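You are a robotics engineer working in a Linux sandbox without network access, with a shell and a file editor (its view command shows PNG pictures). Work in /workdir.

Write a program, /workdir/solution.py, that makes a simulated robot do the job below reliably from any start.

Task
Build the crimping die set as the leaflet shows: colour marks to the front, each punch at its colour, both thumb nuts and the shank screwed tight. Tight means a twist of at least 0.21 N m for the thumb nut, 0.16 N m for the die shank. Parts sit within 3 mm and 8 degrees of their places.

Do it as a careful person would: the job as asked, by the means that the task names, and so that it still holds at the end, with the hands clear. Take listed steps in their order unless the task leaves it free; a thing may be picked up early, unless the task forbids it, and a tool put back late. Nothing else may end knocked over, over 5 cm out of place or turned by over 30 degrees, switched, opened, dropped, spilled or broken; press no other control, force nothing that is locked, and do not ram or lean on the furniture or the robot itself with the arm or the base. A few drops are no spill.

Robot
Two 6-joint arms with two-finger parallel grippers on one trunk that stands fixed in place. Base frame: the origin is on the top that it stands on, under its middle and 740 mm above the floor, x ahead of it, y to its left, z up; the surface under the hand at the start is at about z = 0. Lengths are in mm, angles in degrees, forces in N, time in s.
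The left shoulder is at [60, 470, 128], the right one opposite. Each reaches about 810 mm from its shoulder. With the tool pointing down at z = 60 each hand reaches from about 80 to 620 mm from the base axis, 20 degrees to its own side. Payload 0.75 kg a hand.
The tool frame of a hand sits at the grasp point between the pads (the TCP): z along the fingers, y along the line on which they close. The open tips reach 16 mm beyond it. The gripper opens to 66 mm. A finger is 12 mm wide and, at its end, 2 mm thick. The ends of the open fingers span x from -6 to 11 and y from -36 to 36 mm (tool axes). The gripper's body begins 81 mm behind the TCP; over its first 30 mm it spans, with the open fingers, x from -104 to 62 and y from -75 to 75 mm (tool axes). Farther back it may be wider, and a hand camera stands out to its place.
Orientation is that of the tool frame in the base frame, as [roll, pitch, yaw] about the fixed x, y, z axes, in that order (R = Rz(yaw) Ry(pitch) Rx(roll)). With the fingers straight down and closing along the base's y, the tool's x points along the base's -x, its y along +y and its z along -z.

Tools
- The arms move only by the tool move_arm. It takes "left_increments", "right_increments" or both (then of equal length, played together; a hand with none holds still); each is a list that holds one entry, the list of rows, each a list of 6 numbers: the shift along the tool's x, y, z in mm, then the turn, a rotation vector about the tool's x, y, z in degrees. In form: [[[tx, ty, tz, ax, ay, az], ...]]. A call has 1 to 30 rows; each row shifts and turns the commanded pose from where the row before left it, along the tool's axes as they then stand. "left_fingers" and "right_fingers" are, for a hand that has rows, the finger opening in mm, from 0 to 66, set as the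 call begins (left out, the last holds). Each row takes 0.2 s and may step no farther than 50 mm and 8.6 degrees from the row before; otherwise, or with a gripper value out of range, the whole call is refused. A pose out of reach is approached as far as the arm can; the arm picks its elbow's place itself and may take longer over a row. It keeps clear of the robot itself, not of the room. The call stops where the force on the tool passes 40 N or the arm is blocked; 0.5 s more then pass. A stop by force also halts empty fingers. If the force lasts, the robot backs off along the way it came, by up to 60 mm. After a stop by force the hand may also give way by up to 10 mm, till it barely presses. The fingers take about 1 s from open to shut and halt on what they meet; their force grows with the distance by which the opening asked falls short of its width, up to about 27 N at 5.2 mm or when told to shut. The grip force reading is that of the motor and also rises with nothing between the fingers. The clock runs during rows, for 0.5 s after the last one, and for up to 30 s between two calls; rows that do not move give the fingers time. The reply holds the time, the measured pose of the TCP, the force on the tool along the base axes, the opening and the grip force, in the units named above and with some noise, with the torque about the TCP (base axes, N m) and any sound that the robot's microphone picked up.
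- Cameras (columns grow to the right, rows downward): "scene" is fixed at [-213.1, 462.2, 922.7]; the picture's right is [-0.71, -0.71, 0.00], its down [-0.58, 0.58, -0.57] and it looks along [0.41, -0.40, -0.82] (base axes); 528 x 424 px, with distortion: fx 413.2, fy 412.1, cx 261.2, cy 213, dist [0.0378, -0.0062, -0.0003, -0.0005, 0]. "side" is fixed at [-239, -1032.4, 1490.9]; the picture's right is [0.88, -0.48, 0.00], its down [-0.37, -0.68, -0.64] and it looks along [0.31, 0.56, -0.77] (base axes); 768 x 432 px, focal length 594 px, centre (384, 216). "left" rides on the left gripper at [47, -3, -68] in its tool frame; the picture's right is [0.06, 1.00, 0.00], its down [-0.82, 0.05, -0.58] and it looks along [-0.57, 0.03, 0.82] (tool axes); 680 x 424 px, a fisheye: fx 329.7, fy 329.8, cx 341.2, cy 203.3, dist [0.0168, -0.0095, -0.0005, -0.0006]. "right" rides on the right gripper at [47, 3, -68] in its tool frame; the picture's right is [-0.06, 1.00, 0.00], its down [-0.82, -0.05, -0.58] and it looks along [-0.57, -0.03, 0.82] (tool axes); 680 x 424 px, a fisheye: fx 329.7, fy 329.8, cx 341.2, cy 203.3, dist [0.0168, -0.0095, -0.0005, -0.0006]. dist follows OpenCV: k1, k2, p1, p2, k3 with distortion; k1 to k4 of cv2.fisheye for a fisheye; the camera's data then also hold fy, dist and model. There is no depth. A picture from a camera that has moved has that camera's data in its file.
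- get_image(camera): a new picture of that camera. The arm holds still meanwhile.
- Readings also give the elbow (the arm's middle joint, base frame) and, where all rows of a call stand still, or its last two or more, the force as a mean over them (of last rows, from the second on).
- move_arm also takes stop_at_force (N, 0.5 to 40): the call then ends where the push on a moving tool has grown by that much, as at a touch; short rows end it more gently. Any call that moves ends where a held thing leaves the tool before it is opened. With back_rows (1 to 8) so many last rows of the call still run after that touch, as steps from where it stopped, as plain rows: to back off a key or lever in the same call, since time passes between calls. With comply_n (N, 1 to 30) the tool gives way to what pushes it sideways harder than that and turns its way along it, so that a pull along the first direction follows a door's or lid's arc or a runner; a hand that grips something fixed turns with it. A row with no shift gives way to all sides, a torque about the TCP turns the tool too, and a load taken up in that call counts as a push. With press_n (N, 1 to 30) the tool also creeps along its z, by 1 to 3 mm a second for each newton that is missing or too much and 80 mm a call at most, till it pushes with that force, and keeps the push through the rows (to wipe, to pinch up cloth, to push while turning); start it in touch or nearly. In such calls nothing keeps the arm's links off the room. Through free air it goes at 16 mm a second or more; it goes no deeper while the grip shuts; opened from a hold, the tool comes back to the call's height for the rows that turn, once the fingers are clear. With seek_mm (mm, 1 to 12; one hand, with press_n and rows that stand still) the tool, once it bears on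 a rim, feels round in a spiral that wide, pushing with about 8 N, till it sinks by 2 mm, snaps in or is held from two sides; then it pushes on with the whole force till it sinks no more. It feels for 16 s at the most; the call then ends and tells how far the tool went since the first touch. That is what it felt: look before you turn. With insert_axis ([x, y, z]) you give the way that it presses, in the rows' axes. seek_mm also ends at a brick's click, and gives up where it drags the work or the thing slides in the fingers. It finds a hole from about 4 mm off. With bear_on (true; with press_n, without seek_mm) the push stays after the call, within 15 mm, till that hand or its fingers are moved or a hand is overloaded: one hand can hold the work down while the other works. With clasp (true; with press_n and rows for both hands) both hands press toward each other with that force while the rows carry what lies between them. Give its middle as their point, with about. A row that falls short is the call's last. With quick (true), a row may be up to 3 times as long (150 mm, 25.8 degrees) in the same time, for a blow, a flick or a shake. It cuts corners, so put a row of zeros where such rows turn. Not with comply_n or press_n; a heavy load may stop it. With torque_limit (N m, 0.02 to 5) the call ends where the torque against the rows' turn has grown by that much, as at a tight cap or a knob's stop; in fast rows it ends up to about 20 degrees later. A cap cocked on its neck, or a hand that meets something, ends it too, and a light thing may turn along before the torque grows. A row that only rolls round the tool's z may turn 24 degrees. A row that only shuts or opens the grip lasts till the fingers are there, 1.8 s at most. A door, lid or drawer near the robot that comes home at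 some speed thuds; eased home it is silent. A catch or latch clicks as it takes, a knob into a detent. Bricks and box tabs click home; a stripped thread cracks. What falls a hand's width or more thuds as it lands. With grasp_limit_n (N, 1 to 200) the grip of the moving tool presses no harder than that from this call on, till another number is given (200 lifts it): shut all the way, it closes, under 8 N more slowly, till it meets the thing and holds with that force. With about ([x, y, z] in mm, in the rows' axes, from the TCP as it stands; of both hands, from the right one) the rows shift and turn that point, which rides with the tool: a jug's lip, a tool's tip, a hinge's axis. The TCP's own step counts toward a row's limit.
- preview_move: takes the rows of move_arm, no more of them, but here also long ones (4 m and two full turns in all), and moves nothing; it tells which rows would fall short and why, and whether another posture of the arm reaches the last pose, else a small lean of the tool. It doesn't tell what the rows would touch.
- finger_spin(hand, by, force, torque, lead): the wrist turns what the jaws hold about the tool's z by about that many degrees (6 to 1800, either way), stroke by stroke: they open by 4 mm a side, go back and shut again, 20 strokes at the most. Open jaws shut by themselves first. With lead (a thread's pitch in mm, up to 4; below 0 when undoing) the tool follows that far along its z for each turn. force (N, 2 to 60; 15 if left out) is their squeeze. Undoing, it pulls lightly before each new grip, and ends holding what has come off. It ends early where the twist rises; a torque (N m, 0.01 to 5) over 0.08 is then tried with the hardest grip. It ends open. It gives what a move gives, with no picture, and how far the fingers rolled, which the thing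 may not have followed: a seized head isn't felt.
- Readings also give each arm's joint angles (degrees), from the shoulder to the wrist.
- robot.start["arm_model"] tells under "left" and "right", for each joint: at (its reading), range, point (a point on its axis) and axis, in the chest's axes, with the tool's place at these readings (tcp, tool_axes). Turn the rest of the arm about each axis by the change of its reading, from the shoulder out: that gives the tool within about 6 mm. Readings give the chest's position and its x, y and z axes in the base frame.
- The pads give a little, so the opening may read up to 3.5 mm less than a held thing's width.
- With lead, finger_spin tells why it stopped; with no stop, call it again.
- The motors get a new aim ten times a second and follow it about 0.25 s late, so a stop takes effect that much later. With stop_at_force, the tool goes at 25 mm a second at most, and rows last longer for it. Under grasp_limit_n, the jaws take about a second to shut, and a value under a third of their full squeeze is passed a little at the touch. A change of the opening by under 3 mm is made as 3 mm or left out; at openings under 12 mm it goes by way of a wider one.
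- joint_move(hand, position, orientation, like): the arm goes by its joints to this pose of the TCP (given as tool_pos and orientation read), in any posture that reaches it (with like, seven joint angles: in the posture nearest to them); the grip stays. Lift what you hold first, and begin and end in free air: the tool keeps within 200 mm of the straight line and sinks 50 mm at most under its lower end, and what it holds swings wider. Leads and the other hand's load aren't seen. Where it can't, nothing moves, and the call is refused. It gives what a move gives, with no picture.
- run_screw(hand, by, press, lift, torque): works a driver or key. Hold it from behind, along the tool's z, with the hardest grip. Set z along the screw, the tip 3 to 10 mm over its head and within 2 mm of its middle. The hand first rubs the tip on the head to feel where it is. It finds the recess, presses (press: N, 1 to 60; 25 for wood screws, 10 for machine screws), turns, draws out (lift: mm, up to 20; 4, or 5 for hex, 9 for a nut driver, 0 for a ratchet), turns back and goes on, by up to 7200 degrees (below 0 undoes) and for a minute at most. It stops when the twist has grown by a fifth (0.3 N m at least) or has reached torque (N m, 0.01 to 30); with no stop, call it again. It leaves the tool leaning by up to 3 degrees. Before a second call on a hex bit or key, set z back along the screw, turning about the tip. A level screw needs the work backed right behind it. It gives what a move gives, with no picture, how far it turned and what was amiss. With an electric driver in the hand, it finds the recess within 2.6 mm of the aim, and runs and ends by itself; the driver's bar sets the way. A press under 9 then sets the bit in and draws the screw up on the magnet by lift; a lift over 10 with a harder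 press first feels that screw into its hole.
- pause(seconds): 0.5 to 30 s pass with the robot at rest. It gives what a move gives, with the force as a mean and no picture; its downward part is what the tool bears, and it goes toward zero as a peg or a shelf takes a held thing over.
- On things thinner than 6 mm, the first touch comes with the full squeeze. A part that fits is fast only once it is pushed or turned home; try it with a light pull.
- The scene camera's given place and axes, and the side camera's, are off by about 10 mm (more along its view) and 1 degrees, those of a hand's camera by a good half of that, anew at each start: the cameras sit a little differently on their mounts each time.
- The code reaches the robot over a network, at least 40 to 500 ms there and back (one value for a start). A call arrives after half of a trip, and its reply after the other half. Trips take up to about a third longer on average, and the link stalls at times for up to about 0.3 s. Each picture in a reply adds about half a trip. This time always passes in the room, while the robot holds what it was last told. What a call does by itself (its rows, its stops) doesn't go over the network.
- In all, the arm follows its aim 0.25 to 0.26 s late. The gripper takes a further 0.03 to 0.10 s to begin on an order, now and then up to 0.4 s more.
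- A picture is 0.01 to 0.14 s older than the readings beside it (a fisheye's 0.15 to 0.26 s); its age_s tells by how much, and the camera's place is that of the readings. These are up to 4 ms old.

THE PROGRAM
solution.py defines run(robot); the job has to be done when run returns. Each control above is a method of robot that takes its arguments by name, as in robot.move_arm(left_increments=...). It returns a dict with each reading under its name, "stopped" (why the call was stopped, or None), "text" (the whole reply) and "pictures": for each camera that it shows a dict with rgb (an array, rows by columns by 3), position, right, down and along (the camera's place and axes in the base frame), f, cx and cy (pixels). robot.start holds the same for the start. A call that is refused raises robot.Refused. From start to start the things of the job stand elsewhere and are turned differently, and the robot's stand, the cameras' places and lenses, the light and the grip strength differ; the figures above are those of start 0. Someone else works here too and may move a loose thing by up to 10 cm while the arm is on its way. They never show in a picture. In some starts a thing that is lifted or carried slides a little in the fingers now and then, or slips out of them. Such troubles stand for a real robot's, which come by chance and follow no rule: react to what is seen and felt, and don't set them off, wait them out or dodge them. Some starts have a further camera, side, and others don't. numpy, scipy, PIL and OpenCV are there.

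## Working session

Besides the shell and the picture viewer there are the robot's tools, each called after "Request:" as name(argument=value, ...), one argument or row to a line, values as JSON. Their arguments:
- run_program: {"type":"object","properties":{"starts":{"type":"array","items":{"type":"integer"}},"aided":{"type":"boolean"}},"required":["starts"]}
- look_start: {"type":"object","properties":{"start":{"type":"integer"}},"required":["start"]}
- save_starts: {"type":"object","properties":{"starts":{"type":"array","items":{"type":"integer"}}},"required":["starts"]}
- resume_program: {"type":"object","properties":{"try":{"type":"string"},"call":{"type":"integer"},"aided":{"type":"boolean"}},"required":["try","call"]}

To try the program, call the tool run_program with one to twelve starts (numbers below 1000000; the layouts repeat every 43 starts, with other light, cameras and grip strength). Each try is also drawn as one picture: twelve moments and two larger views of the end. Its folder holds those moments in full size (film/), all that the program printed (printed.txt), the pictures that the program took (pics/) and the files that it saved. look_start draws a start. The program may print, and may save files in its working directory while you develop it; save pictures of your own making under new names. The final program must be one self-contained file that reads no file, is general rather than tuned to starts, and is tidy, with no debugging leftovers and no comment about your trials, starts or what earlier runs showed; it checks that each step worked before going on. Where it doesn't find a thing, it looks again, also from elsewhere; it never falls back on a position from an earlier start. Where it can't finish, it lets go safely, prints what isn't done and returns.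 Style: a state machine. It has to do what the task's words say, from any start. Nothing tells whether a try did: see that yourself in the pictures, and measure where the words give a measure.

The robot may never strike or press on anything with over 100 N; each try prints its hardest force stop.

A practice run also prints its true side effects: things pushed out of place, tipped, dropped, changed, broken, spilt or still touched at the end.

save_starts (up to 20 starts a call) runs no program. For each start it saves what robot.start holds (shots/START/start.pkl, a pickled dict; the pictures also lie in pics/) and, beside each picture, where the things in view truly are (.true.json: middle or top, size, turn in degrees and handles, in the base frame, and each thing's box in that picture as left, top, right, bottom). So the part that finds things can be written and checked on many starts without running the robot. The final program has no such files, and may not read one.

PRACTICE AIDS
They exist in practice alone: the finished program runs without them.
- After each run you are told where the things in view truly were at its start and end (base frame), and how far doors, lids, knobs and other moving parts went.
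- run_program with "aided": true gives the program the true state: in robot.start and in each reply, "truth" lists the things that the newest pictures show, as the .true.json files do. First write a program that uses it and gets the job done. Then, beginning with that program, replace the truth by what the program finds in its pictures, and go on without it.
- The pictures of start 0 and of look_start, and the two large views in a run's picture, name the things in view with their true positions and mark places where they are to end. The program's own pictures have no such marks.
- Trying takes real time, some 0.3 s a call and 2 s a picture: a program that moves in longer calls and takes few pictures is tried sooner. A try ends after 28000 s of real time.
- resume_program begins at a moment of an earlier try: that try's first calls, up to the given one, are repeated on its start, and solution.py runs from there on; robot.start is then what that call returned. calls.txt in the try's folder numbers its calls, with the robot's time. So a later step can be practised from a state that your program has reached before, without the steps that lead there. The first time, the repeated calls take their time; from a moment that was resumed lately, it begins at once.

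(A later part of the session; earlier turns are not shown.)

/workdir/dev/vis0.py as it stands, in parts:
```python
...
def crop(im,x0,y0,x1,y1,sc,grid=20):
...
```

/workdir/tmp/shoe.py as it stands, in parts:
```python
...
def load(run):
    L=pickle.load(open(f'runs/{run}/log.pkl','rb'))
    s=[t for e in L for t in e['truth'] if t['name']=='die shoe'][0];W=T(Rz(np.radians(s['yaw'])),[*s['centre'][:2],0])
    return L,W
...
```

```bash
cd /workdir; ls; ls dev tmp runs; cat dev/kin.py; cat dev/rob.py
```

```text
dev
pics
runs
shots
solution.py
start0
tmp
dev:
__pycache__
kin.py
rob.py
vis0.py

runs:
003_start0
004_start0
005_start15
006_start15
007_start13
007_start16
007_start17
008_start2
009_start2
010_start13
010_start14

tmp:
__pycache__
a.png
b.png
c.png
cal.pkl
cal.py
cal2.py
cal3.py
cal4.py
l.png
m.py
m1.png
m2.png
mont.py
plot.py
shoe.py
shoe2.py
show.py
t.py
t2.py
t3.py
t4.py
t5.py
views.pkl
import numpy as np
from scipy.spatial.transform import Rotation as Rot
def rot(v):
    v=np.asarray(v,float);a=np.linalg.norm(v)
    if a<1e-12: return np.eye(3)
    x,y,z=v/a;K=np.array([[0,-z,y],[z,0,-x],[-y,x,0]])
    return np.eye(3)+np.sin(a)*K+(1-np.cos(a))*K@K
def rotvec(R): return Rot.from_matrix(R).as_rotvec()
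def T(R=None,p=None):
    M=np.eye(4)
    if R is not None:M[:3,:3]=R
    if p is not None:M[:3,3]=p
    return M
def inv(M): return T(M[:3,:3].T,-M[:3,:3].T@M[:3,3])
def toolT(r,h): return T(Rot.from_euler('xyz',r[h+'_orientation'],degrees=True).as_matrix(),r[h+'_tool_pos'])
def camT(p):
    R=np.array([p['right'],p['down'],p['along']],float).T
    u,s,vt=np.linalg.svd(R);return T(u@vt,p['position'])
def ori(yaw,tilt=0):
    return rot([0,0,np.radians(yaw)])@rot([0,-np.radians(tilt),0])@np.diag([-1.,1,-1])
SH={'left':np.array([60,470,128.]),'right':np.array([60,-470,128.])}
SG={'left':np.array([-1,1,1,-1,1,-1.]),'right':np.ones(6)}
LIM=np.array([[-175,175],[-104,70],[2,178],[-175,175],[-105,126],[-175,175.]])
def Rz(a): return np.array([[np.cos(a),-np.sin(a),0],[np.sin(a),np.cos(a),0],[0,0,1]])
def Ry(a): return np.array([[np.cos(a),0,np.sin(a)],[0,1,0],[-np.sin(a),0,np.cos(a)]])
def getq(r,h): return np.array(r[h+'_joint angles'])[[0,1,3,4,5,6]]*SG[h]
def fk(h,q,full=False):
    a=np.radians(q);R1=Rz(a[0]);R2=R1@Ry(a[1]);E=SH[h]+R2@[60,0,300];R3=R2@Ry(a[2]);W=E+R3@[0,0,300]
    R4=R3@Rz(a[3]);R5=R4@Ry(a[4]);R6=R5@Rz(a[5]);M=T(R6,W+R6@[0,0,199.75])
    if full: return M,[SH[h],SH[h],E,W,W,W],[R1[:,2],R1[:,1],R2[:,1],R3[:,2],R4[:,1],R5[:,2]]
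    return M
def ik(h,M):
    W=M[:3,3]-199.75*M[:3,2]-SH[h];q1=np.arctan2(W[1],W[0]);r=np.hypot(W[0],W[1]);D=np.hypot(r,W[2]);L=np.hypot(60,300)
    c=(D*D-L*L-300**2)/(2*L*300)
    if abs(c)>1:return None
    e=np.arccos(c);o=np.arctan2(60,300)
    q2=np.arctan2(r,W[2])-np.arctan2(300*np.sin(e),L+300*np.cos(e))-o;q3=e+o
    R=(Rz(q1)@Ry(q2+q3)).T@M[:3,:3]
    q5=np.arccos(R[2,2]);q4=np.arctan2(R[1,2],R[0,2]);q6=np.arctan2(R[2,1],-R[2,0])
    return np.degrees([q1,q2,q3,q4,q5,q6])
def ok(h,M,m=2):
    q=ik(h,M);return q is not None and (q>LIM[:,0]+m).all() and (q<LIM[:,1]-m).all()
import numpy as np, pickle, time
from kin import *
class Dev:
    def __init__(s,robot):
        s.robot=robot;s.r=robot.start;s.log=[]
        s.cmd={h:toolT(robot.start,h) for h in('left','right')}
        s.X={h:inv(toolT(robot.start,h))@camT(robot.start['pictures'][h]) for h in('left','right')}
        s.truth=robot.start.get('truth')
    def rows(s,A,B,step=30,ang=7):
        rv=rotvec(A[:3,:3].T@B[:3,:3]);d=B[:3,3]-A[:3,3]
        n=int(max(1,np.ceil(np.linalg.norm(d)/step),np.ceil(np.degrees(np.linalg.norm(rv))/ang)))
        out=[];R=A[:3,:3]
        for i in range(n):
            out.append([float(x) for x in(*(R.T@d/n),*np.degrees(rv/n))]);R=R@rot(rv/n)
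        return out
    def go(s,h,*Ts,f=None,hold=0,step=30,ang=7,v=False,**kw):
        rows=[];A=s.cmd[h]
        for B in Ts: rows+=s.rows(A,B,step,ang);A=B
        rows+=[[0]*6]*hold
        while rows:
            k={h+'_increments':[rows[:30]],**kw};rows=rows[30:]
            if f is not None:k[h+'_fingers']=f
            s.r=r=s.robot.move_arm(**k)
            if r['stopped']: print('STOP',r['stopped']);A=toolT(r,h);break
        s.cmd[h]=A
        M=toolT(r,h)
        if v: print('go',h,A[:3,3].round(1),'err',(M[:3,3]-A[:3,3]).round(1),np.degrees(rotvec(M[:3,:3]@A[:3,:3].T)).round(2),'t',r['t'],'F',r[h+'_wrist_force'],r[h+'_finger_gap'],r[h+'_grasp_force'])
        return r
    def pic(s,h,tag=''):
        g=s.robot.get_image(camera=h);p=g['pictures'][h]
        s.log.append(dict(h=h,tag=tag,pic=p,r={k:v for k,v in s.r.items() if k not in('pictures','text','truth')},truth=g.get('truth'),cmd=s.cmd.get(h)))
        return p
    def aim(s,h,pt,dist,yaw,tilt):
        R=ori(yaw,tilt);X=s.X[h]
        return T(R,np.array(pt,float)-R@(X[:3,3]+X[:3,2]*dist))
    def up(s,h,z):
        A=s.cmd[h].copy();A[2,3]=max(z,A[2,3]);return A
    def save(s): pickle.dump(s.log,open('log.pkl','wb'))
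def goq(d,h,*qs,hold=0,f=None,one=False):
    q0=ik(h,d.cmd[h]);rows=[];A=d.cmd[h]
    for q in qs:
        n=1
        while True:
            Ms=[fk(h,q0+(q-q0)*u) for u in np.linspace(0,1,n+1)]
            if all(np.linalg.norm(a[:3,3]-b[:3,3])<40 and np.degrees(np.linalg.norm(rotvec(a[:3,:3].T@b[:3,:3])))<8.3 for a,b in zip(Ms,Ms[1:])):break
            n+=1
        for B in Ms[1:]:
            D=inv(A)@B;rows.append([float(x) for x in(*D[:3,3],*np.degrees(rotvec(D[:3,:3])))]);A=B
        q0=q
    rows+=[[0]*6]*hold
    while rows:
        k={h+'_increments':[rows[:30]]};rows=rows[30:]
        if f is not None:k[h+'_fingers']=f
        d.r=r=d.robot.move_arm(**k)
        if r['stopped'] or 'reach' in r['text']: print('STOP',h,r['stopped'],[l for l in r['text'].split('\n') if 'reach' in l]);jm(d,h,d.cmd[h]);return None
    d.cmd[h]=A;return r
def jm(d,h,M):
    d.r=d.robot.joint_move(hand=h,position=M[:3,3].tolist(),orientation=Rot.from_matrix(M[:3,:3]).as_euler('xyz',degrees=True).tolist(),like=np.insert(ik(h,M)*SG[h],2,0).tolist());d.cmd[h]=M
```

```bash
cd /workdir; cat dev/vis0.py; cat tmp/shoe.py; cat tmp/cal4.py; cat tmp/t.py tmp/show.py tmp/mont.py
```

```text
import numpy as np, cv2
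from kin import *
FX,FY,CX,CY=329.7,329.8,341.2,203.3
K=np.array([0.0168,-0.0095,-0.0005,-0.0006])
def proj(P):
    r=np.hypot(P[...,0],P[...,1])+1e-9;t=np.arctan2(r,P[...,2]);t2=t*t
    d=t*(1+t2*(K[0]+t2*(K[1]+t2*(K[2]+t2*K[3]))))/r
    return np.stack([CX+FX*d*P[...,0],CY+FY*d*P[...,1]],-1)
def ray(uv):
    uv=np.asarray(uv,float);x=(uv[...,0]-CX)/FX;y=(uv[...,1]-CY)/FY;d=np.hypot(x,y)+1e-9;t=d.copy()
    for _ in range(6):
        t2=t*t;t=d/(1+t2*(K[0]+t2*(K[1]+t2*(K[2]+t2*K[3]))))
    s=np.sin(t)/d;return np.stack([x*s,y*s,np.cos(t)],-1)
def xf(M,P): return P@M[:3,:3].T+M[:3,3]
def crop(im,x0,y0,x1,y1,sc,grid=20):
    o=cv2.resize(np.ascontiguousarray(im[y0:y1,x0:x1,::-1]),None,fx=sc,fy=sc,interpolation=cv2.INTER_CUBIC)
    if grid:
        for x in range(-(-x0//grid)*grid,x1,grid):
            X=int((x-x0+.5)*sc);cv2.line(o,(X,0),(X,8),(0,255,255));cv2.putText(o,str(x),(X-12,22),0,0.4,(0,255,255))
        for y in range(-(-y0//grid)*grid,y1,grid):
            Y=int((y-y0+.5)*sc);cv2.line(o,(0,Y),(8,Y),(0,255,255));cv2.putText(o,str(y),(10,Y+4),0,0.4,(0,255,255))
    return o

class Shape:
    def __init__(s): s.P=[];s.D=[];s.G=[];s.sil=[];s.boxes=[];s.cyls=[];s.names=[]
    def _g(s,name,n):
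        if name not in s.names:s.names.append(name)
        s.G.append(np.full(n,s.names.index(name)))
    def line(s,a,b,n,name=''):
        a,b=np.array(a,float),np.array(b,float);u=(np.arange(n)+1)/(n+1)
        s.P.append(a+u[:,None]*(b-a));s.D.append(np.tile((b-a)/np.linalg.norm(b-a),(n,1)));s._g(name,n)
    def poly(s,pts,ns,name=''):
        for i in range(len(pts)): s.line(pts[i],pts[(i+1)%len(pts)],ns[i%len(ns)],name)
    def rect(s,cx,cy,a,b,z,ns,name=''): s.poly([(cx-a,cy-b,z),(cx+a,cy-b,z),(cx+a,cy+b,z),(cx-a,cy+b,z)],ns,name)
    def circle(s,cx,cy,r,z,n,name=''):
        a=np.arange(n)*2*np.pi/n
        s.P.append(np.c_[cx+r*np.cos(a),cy+r*np.sin(a),np.full(n,z)]);s.D.append(np.c_[-np.sin(a),np.cos(a),0*a]);s._g(name,n)
    def side(s,cx,cy,r,z0,z1,n,name='',r1=None):
        if name not in s.names:s.names.append(name)
        s.sil.append((cx,cy,r,z0,z1,n,s.names.index(name),r if r1 is None else r1))
    def box(s,cx,cy,a,b,z0,z1): s.boxes.append(([cx-a,cy-b,z0],[cx+a,cy+b,z1]))
    def cyl(s,cx,cy,r,z0,z1): s.cyls.append((cx,cy,r,z0,z1))
    def samples(s,eye):
        P=list(s.P);D=list(s.D);G=list(s.G)
        for cx,cy,r,z0,z1,n,g,r1 in s.sil:
            d=eye[:2]-[cx,cy];L=np.linalg.norm(d);a0=np.arctan2(d[1],d[0]);k=(r1-r)/(z1-z0)
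            da=np.arccos(np.clip((r+k*(eye[2]-z0))/L,-1,1));u=(np.arange(n)+1)/(n+1)
            for sg in(1,-1):
                c,sn=np.cos(a0+sg*da),np.sin(a0+sg*da);rr=r+(r1-r)*u
                P.append(np.c_[cx+rr*c,cy+rr*sn,z0+(z1-z0)*u]);t=np.array([k*c,k*sn,1])/np.hypot(k,1);D.append(np.tile(t*sg,(n,1)));G.append(np.full(n,g))
        return np.vstack(P),np.vstack(D),np.concatenate(G)
    def hidden(s,eye,P,eps=0.25):
        d=P-eye;d=np.where(abs(d)<1e-9,1e-9,d);hid=np.zeros(len(P),bool)
        for lo,hi in s.boxes:
            a=(np.array(lo)+eps-eye)/d;b=(np.array(hi)-eps-eye)/d
            t0=np.minimum(a,b).max(1);t1=np.maximum(a,b).min(1);hid|=(t0<t1)&(t0<1)&(t1>0)
        for cx,cy,r,z0,z1 in s.cyls:
            o=eye[:2]-[cx,cy];A=(d[:,:2]**2).sum(1);B=d[:,:2]@o;disc=B*B-A*(o@o-(r-eps)**2);q=np.sqrt(np.maximum(disc,0))
            a=(z0+eps-eye[2])/d[:,2];b=(z1-eps-eye[2])/d[:,2]
            t0=np.maximum((-B-q)/A,np.minimum(a,b));t1=np.minimum((-B+q)/A,np.maximum(a,b));hid|=(disc>0)&(t0<t1)&(t0<1)&(t1>0)
        return hid
def feat(rgb,s=0.7):
    F=cv2.cvtColor(rgb.astype(np.float32)/255,cv2.COLOR_RGB2Lab)*np.float32([1,1.3,1.3]);return cv2.GaussianBlur(F,(0,0),s)
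def samp(F,uv): 
    sh=uv.shape[:-1];m=uv.reshape(sh[0],-1,2).astype(np.float32)
    return cv2.remap(F,m,None,cv2.INTER_LINEAR,borderMode=cv2.BORDER_REPLICATE).reshape(*sh,*F.shape[2:])
def image_edges(M,P,D):
    uv=proj(xf(M,P));t=proj(xf(M,P+0.2*D))-uv;t/=np.linalg.norm(t,axis=1,keepdims=True)+1e-9
    return uv,np.c_[-t[:,1],t[:,0]]
def match(F,uv,n,R,sig):
    s=np.arange(-R,R+.01,.5);t=np.c_[n[:,1],-n[:,0]]
    pts=uv[:,None,None]+s[None,:,None,None]*n[:,None,None]+np.array([-1,0,1.])[None,None,:,None]*t[:,None,None]
    V=samp(F,pts).mean(2);g=np.linalg.norm(V[:,3:]-V[:,:-3],axis=2)/1.5;s=(s[3:]+s[:-3])/2
    pk=(g[:,1:-1]>=g[:,:-2])&(g[:,1:-1]>g[:,2:])
    sc=np.where(pk,np.sqrt(np.minimum(g[:,1:-1],12))*np.exp(-.5*(s[1:-1]/sig)**2),0);k=sc.argmax(1)+1;i=np.arange(len(k))
    a,b,c=g[i,k-1],g[i,k],g[i,k+1];off=s[k]+.5*np.clip(.5*(a-c)/np.minimum(a-2*b+c,-1e-6),-.5,.5)
    return off,np.where(sc.max(1)>0,np.clip((b-1)/3,0,1),0)
def fingermask(rgb):
    g=cv2.GaussianBlur(rgb.max(2),(0,0),1.5);thr=min(75,0.55*np.median(g[20:150,150:530]))
    n,lab=cv2.connectedComponents((g<thr).astype(np.uint8))
    ids=set(lab[-1])-{0};m=np.isin(lab,list(ids)).astype(np.uint8);m[:110]=0
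    yy,xx=np.mgrid[:424,:680];m[np.hypot(xx-CX,yy-CY)>335]=1
    return cv2.dilate(m,np.ones((9,9),np.uint8))
def usable(mask,uv):
    ok=(uv[:,0]>4)&(uv[:,0]<675)&(uv[:,1]>4)&(uv[:,1]<419)
    i=np.clip(uv,0,[679,423]).round().astype(int);return ok&(mask[i[:,1],i[:,0]]==0)
def delta(x,c):
    R=rot(x[3:]);return T(R,c-R@c+x[:3])
def coarse(F,uv,n,R=36,st=2):
    B=cv2.GaussianBlur(F,(0,0),1.8);gx=cv2.Sobel(B,-1,1,0)/8;gy=cv2.Sobel(B,-1,0,1)/8
    o=np.arange(-R,R+1,st);sh=np.stack(np.meshgrid(o,o),-1).reshape(-1,2);pts=uv[:,None]+sh[None]
    X=samp(gx,pts);Y=samp(gy,pts);a=np.linalg.norm(X*n[:,0,None,None]+Y*n[:,1,None,None],axis=2);b=np.linalg.norm(X*n[:,1,None,None]-Y*n[:,0,None,None],axis=2)
    sc=np.clip(a-b,0,2.5).mean(0);return sh[sc.argmax()],sc.max()
def refine(F,mask,S,M,sched=(6,4,3,2,1.5,1.2,1.2),prior=(30,30,30,.2,.2,.2)):
    tot=np.zeros(6);W=np.diag(1/np.array(prior)**2)
    for sig in sched:
        eye=inv(M)[:3,3];P,D,G=S.samples(eye);uv,n=image_edges(M,P,D);ok=usable(mask,uv)&~S.hidden(eye,P)
        P,D,G,uv,n=P[ok],D[ok],G[ok],uv[ok],n[ok]
        if len(P)<8:return M,0,0,0
        off,w=match(F,uv,n,2*sig+1.5,sig);c=np.zeros(3)
        J=np.stack([((proj(xf(M@delta(np.eye(6)[k]*1e-4,c),P))-uv)*n).sum(1)/1e-4 for k in range(6)],1);x=np.zeros(6)
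        for _ in range(4):
            ww=w/(1+((off-J@x)/(sig*.4))**2)**2*2
            x=np.linalg.solve(J.T@(J*ww[:,None])+W,J.T@(ww*off)-W@tot)
        M=M@delta(x,c);tot+=x
    r=off-J@x;good=(abs(r)<.8)&(w>.2)
    return M,good.mean(),np.sqrt((r[good]**2).mean()),len(P)
def locate(F,mask,S,M,**k):
    eye=inv(M)[:3,3];P,D,G=S.samples(eye);uv,n=image_edges(M,P,D);ok=usable(mask,uv)&~S.hidden(eye,P)
    if ok.sum()<8:return M,0,0,0
    sh,sc=coarse(F,uv[ok],n[ok]);c=uv[ok].mean(0);a,b=ray(c),ray(c+sh)
    return refine(F,mask,S,T(rot(np.cross(a,b)))@M,**k)
def overlay(rgb,S,M,box,sc):
    o=crop(rgb,*box,sc,0);eye=inv(M)[:3,3];P,D,G=S.samples(eye);uv=proj(xf(M,P[~S.hidden(eye,P)]))
    for u,v in (uv-box[:2]+.5)*sc: cv2.circle(o,(int(u),int(v)),1,(0,0,255),-1)
    return o
def fitdims(build,dims,free,views,iters=6,sig=1.5,posepri=(30,30,30,.2,.2,.2)):
    # views: list of dict(F,mask,M)
    for it in range(iters):
        S=build(dims);Ss=[build({**dims,k:dims[k]+1e-3}) for k in free];H=np.eye(len(free))*0.05;g=np.zeros(len(free));res={}
        for v in views:
            v['M']=M=refine(v['F'],v['mask'],S,v['M'],sched=(2,1.2),prior=posepri)[0]
            eye=inv(M)[:3,3];P,D,G=S.samples(eye);uv,n=image_edges(M,P,D);ok=usable(v['mask'],uv)&~S.hidden(eye,P)
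            uv,n=uv[ok],n[ok];sg=sig*(2 if it<iters//2 else 1);off,w=match(v['F'],uv,n,2*sg+1.5,sg);w=w/(1+(off/(sg*.7))**2)**2*2
            J=np.stack([((proj(xf(M@delta(np.eye(6)[k]*1e-4,np.zeros(3)),P[ok]))-uv)*n).sum(1)/1e-4 for k in range(6)],1)
            B=np.stack([((proj(xf(M,S2.samples(eye)[0][ok]))-uv)*n).sum(1)/1e-3 for S2 in Ss],1)
            A=np.linalg.inv(J.T@(J*w[:,None])+np.diag(1/np.array(posepri)**2));C=B.T@(J*w[:,None])
            H+=B.T@(B*w[:,None])-C@A@C.T;g+=B.T@(w*off)-C@A@(J.T@(w*off))
            for k,nm in enumerate(S.names):
                m=G[ok]==k;res.setdefault(nm,[]).extend(np.where(w[m]>0.1,off[m],9))
        x=np.linalg.solve(H,g);dims={**dims,**{k:dims[k]+x[i] for i,k in enumerate(free)}}
    sd=np.sqrt(np.diag(np.linalg.inv(H)))
    print(' '.join(f'{k}={dims[k]:.2f}({sd[i]:.2f})' for i,k in enumerate(free)))
    print(' '.join(f'{k}:{(abs(np.array(r))<.7).mean():.2f}' for k,r in res.items() if len(r)))
    return dims
import sys,pickle; sys.path.insert(0,'dev')
from vis0 import *
D0=dict(a=110,b=52,H=20,fa=38.5,fb=13.5,ia=36,ib=11,fh=25,px=75,pr=8,pz=100,cz=105,sr=4,top=125,sx=47,gx=15,gy=37,nr=3,nh=31,t0x=70,t0y=-44,t1x=61,t1y=-28,t2x=79,t2y=-28,la=40,lz0=3,lz1=17)
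def shoe(d):
    d=type('D',(),d);S=Shape()
    S.rect(0,0,d.a,d.b,d.H,(40,20),'top');S.rect(0,0,d.a,d.b,0,(30,14),'bot');S.box(0,0,d.a,d.b,0,d.H)
    for x in(-1,1):
        for y in(-1,1):S.line((x*d.a,y*d.b,0),(x*d.a,y*d.b,d.H),3,'corner')
    S.rect(0,0,d.fa,d.fb,d.fh,(14,5),'fo');S.rect(0,0,d.ia,d.ib,d.fh,(14,4),'fi')
    for x in(-1,1):
        S.side(x*d.px,0,d.pr,d.H+5,d.pz,14,'pil');S.cyl(x*d.px,0,d.pr,d.H,d.pz);S.circle(x*d.px,0,d.pr,d.pz,16,'sh')
        S.side(x*d.px,0,d.pr,d.pz,d.cz,2,'cone',d.sr);S.cyl(x*d.px,0,d.sr+1.5,d.pz,d.cz-2)
        S.side(x*d.px,0,d.sr,d.cz,d.top-1,6,'stud');S.cyl(x*d.px,0,d.sr,d.pz,d.top);S.circle(x*d.px,0,d.sr-.6,d.top,8,'tip')
        for cx,cy in((x*d.sx,0),(x*d.gx,d.gy),(x*d.gx,-d.gy)):
            S.side(cx,cy,d.nr,d.H+1,d.nh-2,3,'pin');S.cyl(cx,cy,d.nr,d.H,d.nh-2);S.circle(cx,cy,d.nr-1,d.nh,6,'pintop')
    S.poly([(d.t0x,d.t0y,d.H),(d.t2x,d.t2y,d.H),(d.t1x,d.t1y,d.H)],(5,),'tri')
    S.poly([(-d.la,-d.b,d.lz0),(d.la,-d.b,d.lz0),(d.la,-d.b,d.lz1),(-d.la,-d.b,d.lz1)],(12,3),'label')
    return S
def load(run):
    L=pickle.load(open(f'runs/{run}/log.pkl','rb'))
    s=[t for e in L for t in e['truth'] if t['name']=='die shoe'][0];W=T(Rz(np.radians(s['yaw'])),[*s['centre'][:2],0])
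    return L,W
if __name__=='__main__':
    L,W=load('007_start13');S=shoe(D0);ims=[]
    for e in L[:9]:
        rgb=e['pic']['rgb'];M,q,r,n=locate(feat(rgb),fingermask(rgb),S,inv(camT(e['pic']))@W);print(q,r,n)
        ims.append(overlay(rgb,S,M,(100,0,580,340),1.2))
    cv2.imwrite('tmp/b.png',np.vstack([np.hstack(ims[i*3:i*3+3]) for i in range(3)]))
import sys; sys.path.insert(0,'tmp')
from shoe import *
from t import truth
from scipy.optimize import least_squares
np.set_printoptions(precision=2,suppress=True,linewidth=220)
D1=dict(a=109.8,b=51.8,H=20.3,fa=38.5,fb=13.45,ia=35.5,ib=10.55,fh=26.3,px=76.05,pr=7.75,pz=101.6,cz=107,sr=3.9,top=124.2,sx=48,gx=16,gy=38,nr=2.85,nh=32.5,t0x=76,t0y=-46.2,t1x=64.3,t1y=-34.05,t2x=87.7,t2y=-34.05,la=44.8,lz0=1,lz1=17.8)
S=shoe(D1)
MOUNT={'left':T(rot(np.radians([-28.07,-26.45,83.62])),[47,-2.9,-68.25]),'right':T(rot(np.radians([-26.9,-28.5,90.2])),[47,2.9,-69])}
def calib(run,s):
    L=pickle.load(open(f'runs/{run}/log.pkl','rb'));t=[t for t in truth(s) if t['name']=='die shoe'][0];W=T(Rz(np.radians(t['yaw'])),[*t['centre'][:2],0])
    for h in('right','left'):
        V=[]
        for e in L:
            if e['h']!=h:continue
            e['q']=ik(h,toolT(e['r'],h))
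            if e['tag'] not in('far','close'):continue
            rgb=e['pic']['rgb'];M,q,r,n=locate(feat(rgb),fingermask(rgb),S,inv(camT(e['pic']))@W)
            if q>.75:V.append((e['q'],W@inv(M)))
        if len(V)<8:continue
        mod=lambda x,q:T(None,x[12:15])@fk(h,q+x[:6])@MOUNT[h]@T(rot(np.radians(x[9:12])),x[6:9])
        def res(x):
            r=[]
            for q,C in V:
                M=inv(mod(x,q))@C;c=np.array([0,0,220.]);r.append(np.r_[M[:3,:3]@c+M[:3,3]-c,3*np.degrees(rotvec(M[:3,:3]))])
            return np.r_[np.ravel(r),x*[.5,2,2,.1,.1,.1,.05,.05,.05,.5,.5,.5,.03,.03,.03]]
        so=least_squares(res,np.zeros(15),max_nfev=15,loss='soft_l1');x=so.x;print(run,h,len(V),np.sqrt((so.fun[:-15].reshape(-1,6)**2).mean(0)),x)
        for e in L:
            if e['h']==h:e['C']=mod(x,e['q']);e['X']=MOUNT[h]@T(rot(np.radians(x[9:12])),x[6:9]);e['run']=run;e['s']=s
    return [e for e in L if 'C' in e]
if __name__=='__main__':
    A=calib('010_start13',13)+calib('010_start14',14)+[e for r,s in(('007_start16',16),('007_start17',17)) for e in calib(r,s)[::8]]
    pickle.dump(A,open('tmp/views.pkl','wb'))
    print([(i,e['tag'][-5:]) for i,e in enumerate(A) if e['tag'] not in('far','close')])
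import json,glob,sys
def truth(s):
    out=[]
    for f in sorted(glob.glob(f'shots/{s}/pics/*.true.json')):
        for t in json.load(open(f))['things']:
            if not any(o['name']==t['name'] and o['centre']==t['centre'] for o in out): out.append(t)
    return sorted(out,key=lambda t:t['name'])
if __name__=='__main__':
  for s in range(26):
    T=truth(s)
    print(s,len(T),len(glob.glob(f'shots/{s}/pics/*.true.json')),'; '.join(f"{t['name']} {t['centre'][0]:.0f},{t['centre'][1]:.0f} y{t['yaw']:.0f}"+(f" T{t['tilt']}" if t['tilt'] else '') for t in T if t['name'] in('die shoe','punch plate','top plate','anvil','die shank','trim punch','thumb nut')))
  sizes={}
  keys=set()
  for s in range(26):
    for t in truth(s):
        sizes.setdefault(t['name'],set()).add((tuple(t['size']),tuple(t['foot_top_z']),t['tilt']))
        keys|=set(t)
  for k,v in sizes.items(): print(k,v)
  print(keys)
import pickle,sys,cv2,numpy as np
run,out,cols,sc=sys.argv[1],sys.argv[2],int(sys.argv[3]),float(sys.argv[4])
x0,y0,x1,y1=eval(sys.argv[5]);idx=eval(sys.argv[6])
L=pickle.load(open(f'runs/{run}/log.pkl','rb'))
ims=[]
for i in idx:
    im=np.ascontiguousarray(L[i]['pic']['rgb'][y0:y1,x0:x1,::-1][::-1,::-1]);im=cv2.resize(im,None,fx=sc,fy=sc,interpolation=cv2.INTER_CUBIC if sc>1 else cv2.INTER_AREA)
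    cv2.putText(im,f"{i} {L[i]['tag']}",(5,18),0,0.55,(0,255,255),2);ims.append(im)
while len(ims)%cols: ims.append(ims[0]*0)
cv2.imwrite(out,np.vstack([np.hstack(ims[i:i+cols]) for i in range(0,len(ims),cols)]))
print(len(L))
import cv2,sys,numpy as np
# usage: mont.py out cols scale files...
out,cols,sc=sys.argv[1],int(sys.argv[2]),float(sys.argv[3])
ims=[]
for f in sys.argv[4:]:
    im=cv2.imread(f); im=cv2.resize(im,None,fx=sc,fy=sc,interpolation=cv2.INTER_CUBIC if sc>1 else cv2.INTER_AREA)
    cv2.putText(im,f.split('/')[-1][:-4],(5,18),0,0.55,(0,255,255),2); ims.append(im)
H=max(i.shape[0] for i in ims);W=max(i.shape[1] for i in ims)
ims=[cv2.copyMakeBorder(i,0,H-i.shape[0],0,W-i.shape[1],0) for i in ims]
while len(ims)%cols: ims.append(np.zeros_like(ims[0]))
cv2.imwrite(out,np.vstack([np.hstack(ims[i:i+cols]) for i in range(0,len(ims),cols)]))
```

```bash
cd /workdir; python -c "
import pickle,cv2,numpy as np
A=pickle.load(open('tmp/views.pkl','rb'))
idx=[12,13,14,17,20,23,38,41,47,48,66,69,72,73,76,77]
ims=[]
for i in idx:
    im=np.ascontiguousarray(A[i]['pic']['rgb'][20:330,140:540,::-1][::-1,::-1]);cv2.putText(im,f\"{i} {A[i]['tag']}\",(5,18),0,0.55,(0,255,255),2);ims.append(im)
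cv2.imwrite('tmp/a.png',np.vstack([np.hstack(ims[i:i+4]) for i in range(0,16,4)]))
"; cat shots/0/pics/000_scene.true.json | head -c 1500
```

```text
{"time_s": 0.0, "things": [{"name": "die shoe", "centre": [256.0, -182.0, 63.0], "size": [220.0, 104.0, 125.0], "yaw": 32.0, "tilt": 0, "foot_top_z": [0.0, 125.0], "box": [267, 136, 349, 193]}, {"name": "anvil", "centre": [321.0, 69.0, 12.0], "size": [70.0, 20.0, 24.0], "yaw": -99.0, "tilt": 0, "foot_top_z": [0.0, 24.0], "box": [215, 196, 242, 218]}, {"name": "strip guide", "centre": [160.0, 179.0, 10.0], "size": [52.0, 14.0, 19.0], "yaw": 76.0, "tilt": 0, "foot_top_z": [0.0, 19.0], "box": [229, 264, 251, 280]}, {"name": "stop post", "centre": [390.0, -26.0, 20.0], "size": [14.0, 14.0, 40.0], "yaw": -41.0, "tilt": 0, "foot_top_z": [0.0, 40.0], "box": [234, 166, 239, 178]}, {"name": "die spring", "centre": [373.0, 17.0, 25.0], "size": [30.0, 30.0, 50.0], "yaw": 176.0, "tilt": 0, "foot_top_z": [0.0, 50.0], "box": [223, 173, 235, 192]}, {"name": "guide bush", "centre": [350.0, 225.0, 14.0], "size": [31.0, 31.0, 27.0], "yaw": -38.0, "tilt": 0, "foot_top_z": [0.0, 27.0], "box": [170, 228, 184, 244]}, {"name": "strip guide", "centre": [523.0, 363.0, 10.0], "size": [52.0, 14.0, 19.0], "yaw": 151.0, "tilt": 0, "foot_top_z": [0.0, 19.0], "box": [88, 218, 97, 238]}, {"name": "stop post", "centre": [410.0, 280.0, 20.0], "size": [14.0, 14.0, 40.0], "yaw": -51.0, "tilt": 0, "foot_top_z": [0.0, 40.0], "box": [138, 226, 148, 239]}, {"name": "die spring", "centre": [128.0, 361.0, 25.0], "size": [30.0, 30.0, 50.0], "yaw": -56.0, "tilt": 0, "foot_top_z": [0.0, 50.0], "box": [180, 320, 197, 341
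```

View /workdir/tmp/a.png

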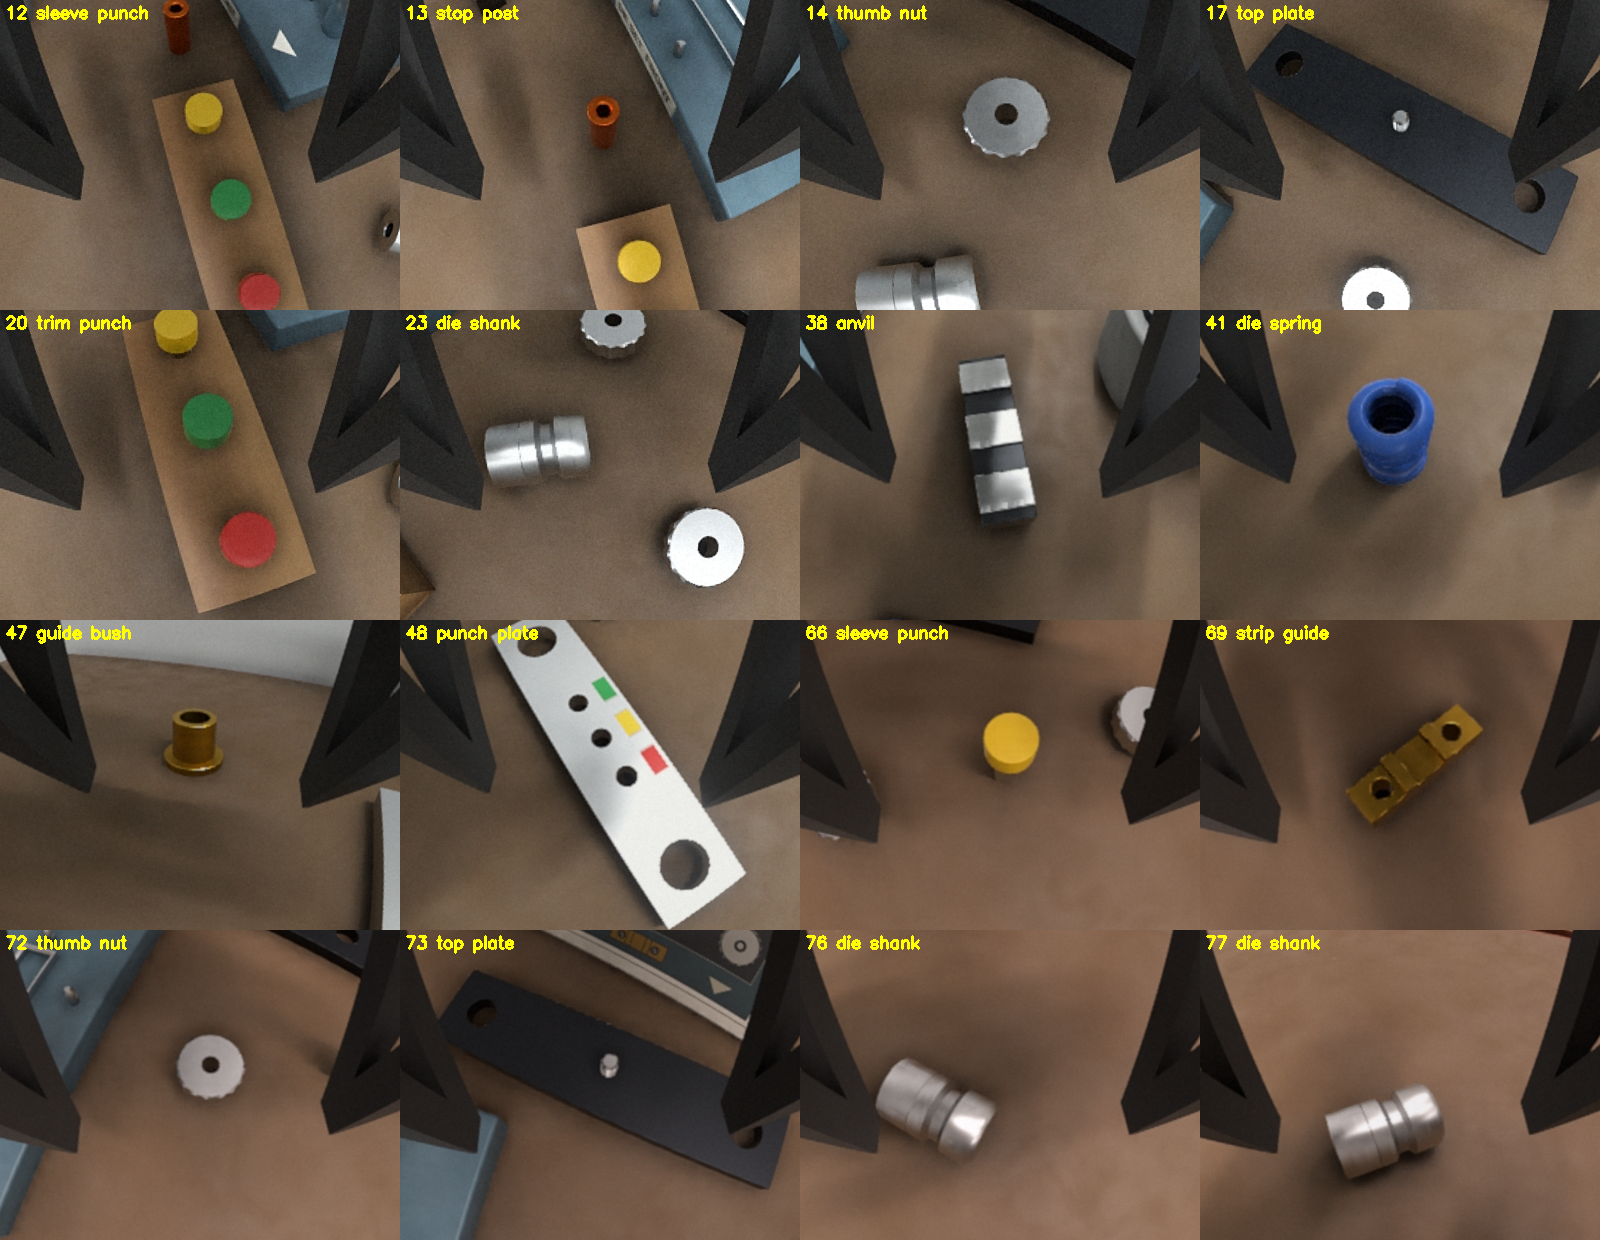

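View /workdir/start0/pics/000_scene.png

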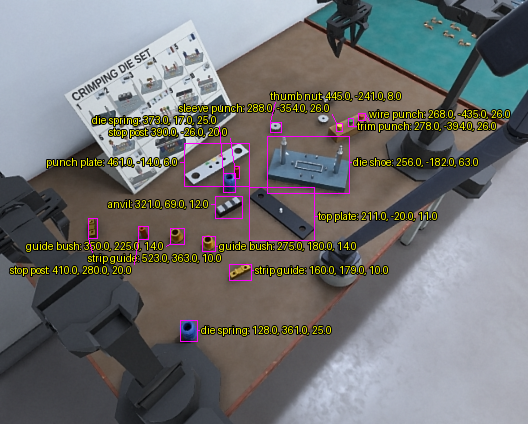

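```bash
cd /workdir; python -c "
import pickle,cv2,numpy as np,sys
sys.path.insert(0,'dev')
from vis0 import *
L=pickle.load(open('runs/006_start15/log.pkl','rb'))
print([(i,L[i]['tag'],L[i]['h'],L[i]['r'][L[i]['h']+'_finger_gap']) for i in range(11,len(L))])
g=lambda im:(255*(im/255.)**0.5).astype(np.uint8)
a=crop(g(L[14]['pic']['rgb']),0,100,680,424,2)
b=crop(g(L[18]['pic']['rgb']),0,100,680,424,2)
cv2.imwrite('tmp/a.png',np.vstack([a,b]))
cv2.imwrite('tmp/b.png',np.hstack([g(L[i]['pic']['rgb'][:,100:600,::-1]) for i in (11,12,13)]))
"
```

```text
[(11, 'hand', 'right', 65.8), (12, 'hand', 'right', 65.8), (13, 'hand', 'right', 65.8), (14, 'f66', 'right', 65.8), (15, 'f55', 'right', 54.8), (16, 'f44', 'right', 43.8), (17, 'f33', 'right', 32.8), (18, 'f22', 'right', 21.8), (19, 'f12', 'right', 11.8), (20, 'f0', 'right', 0.0)]
```

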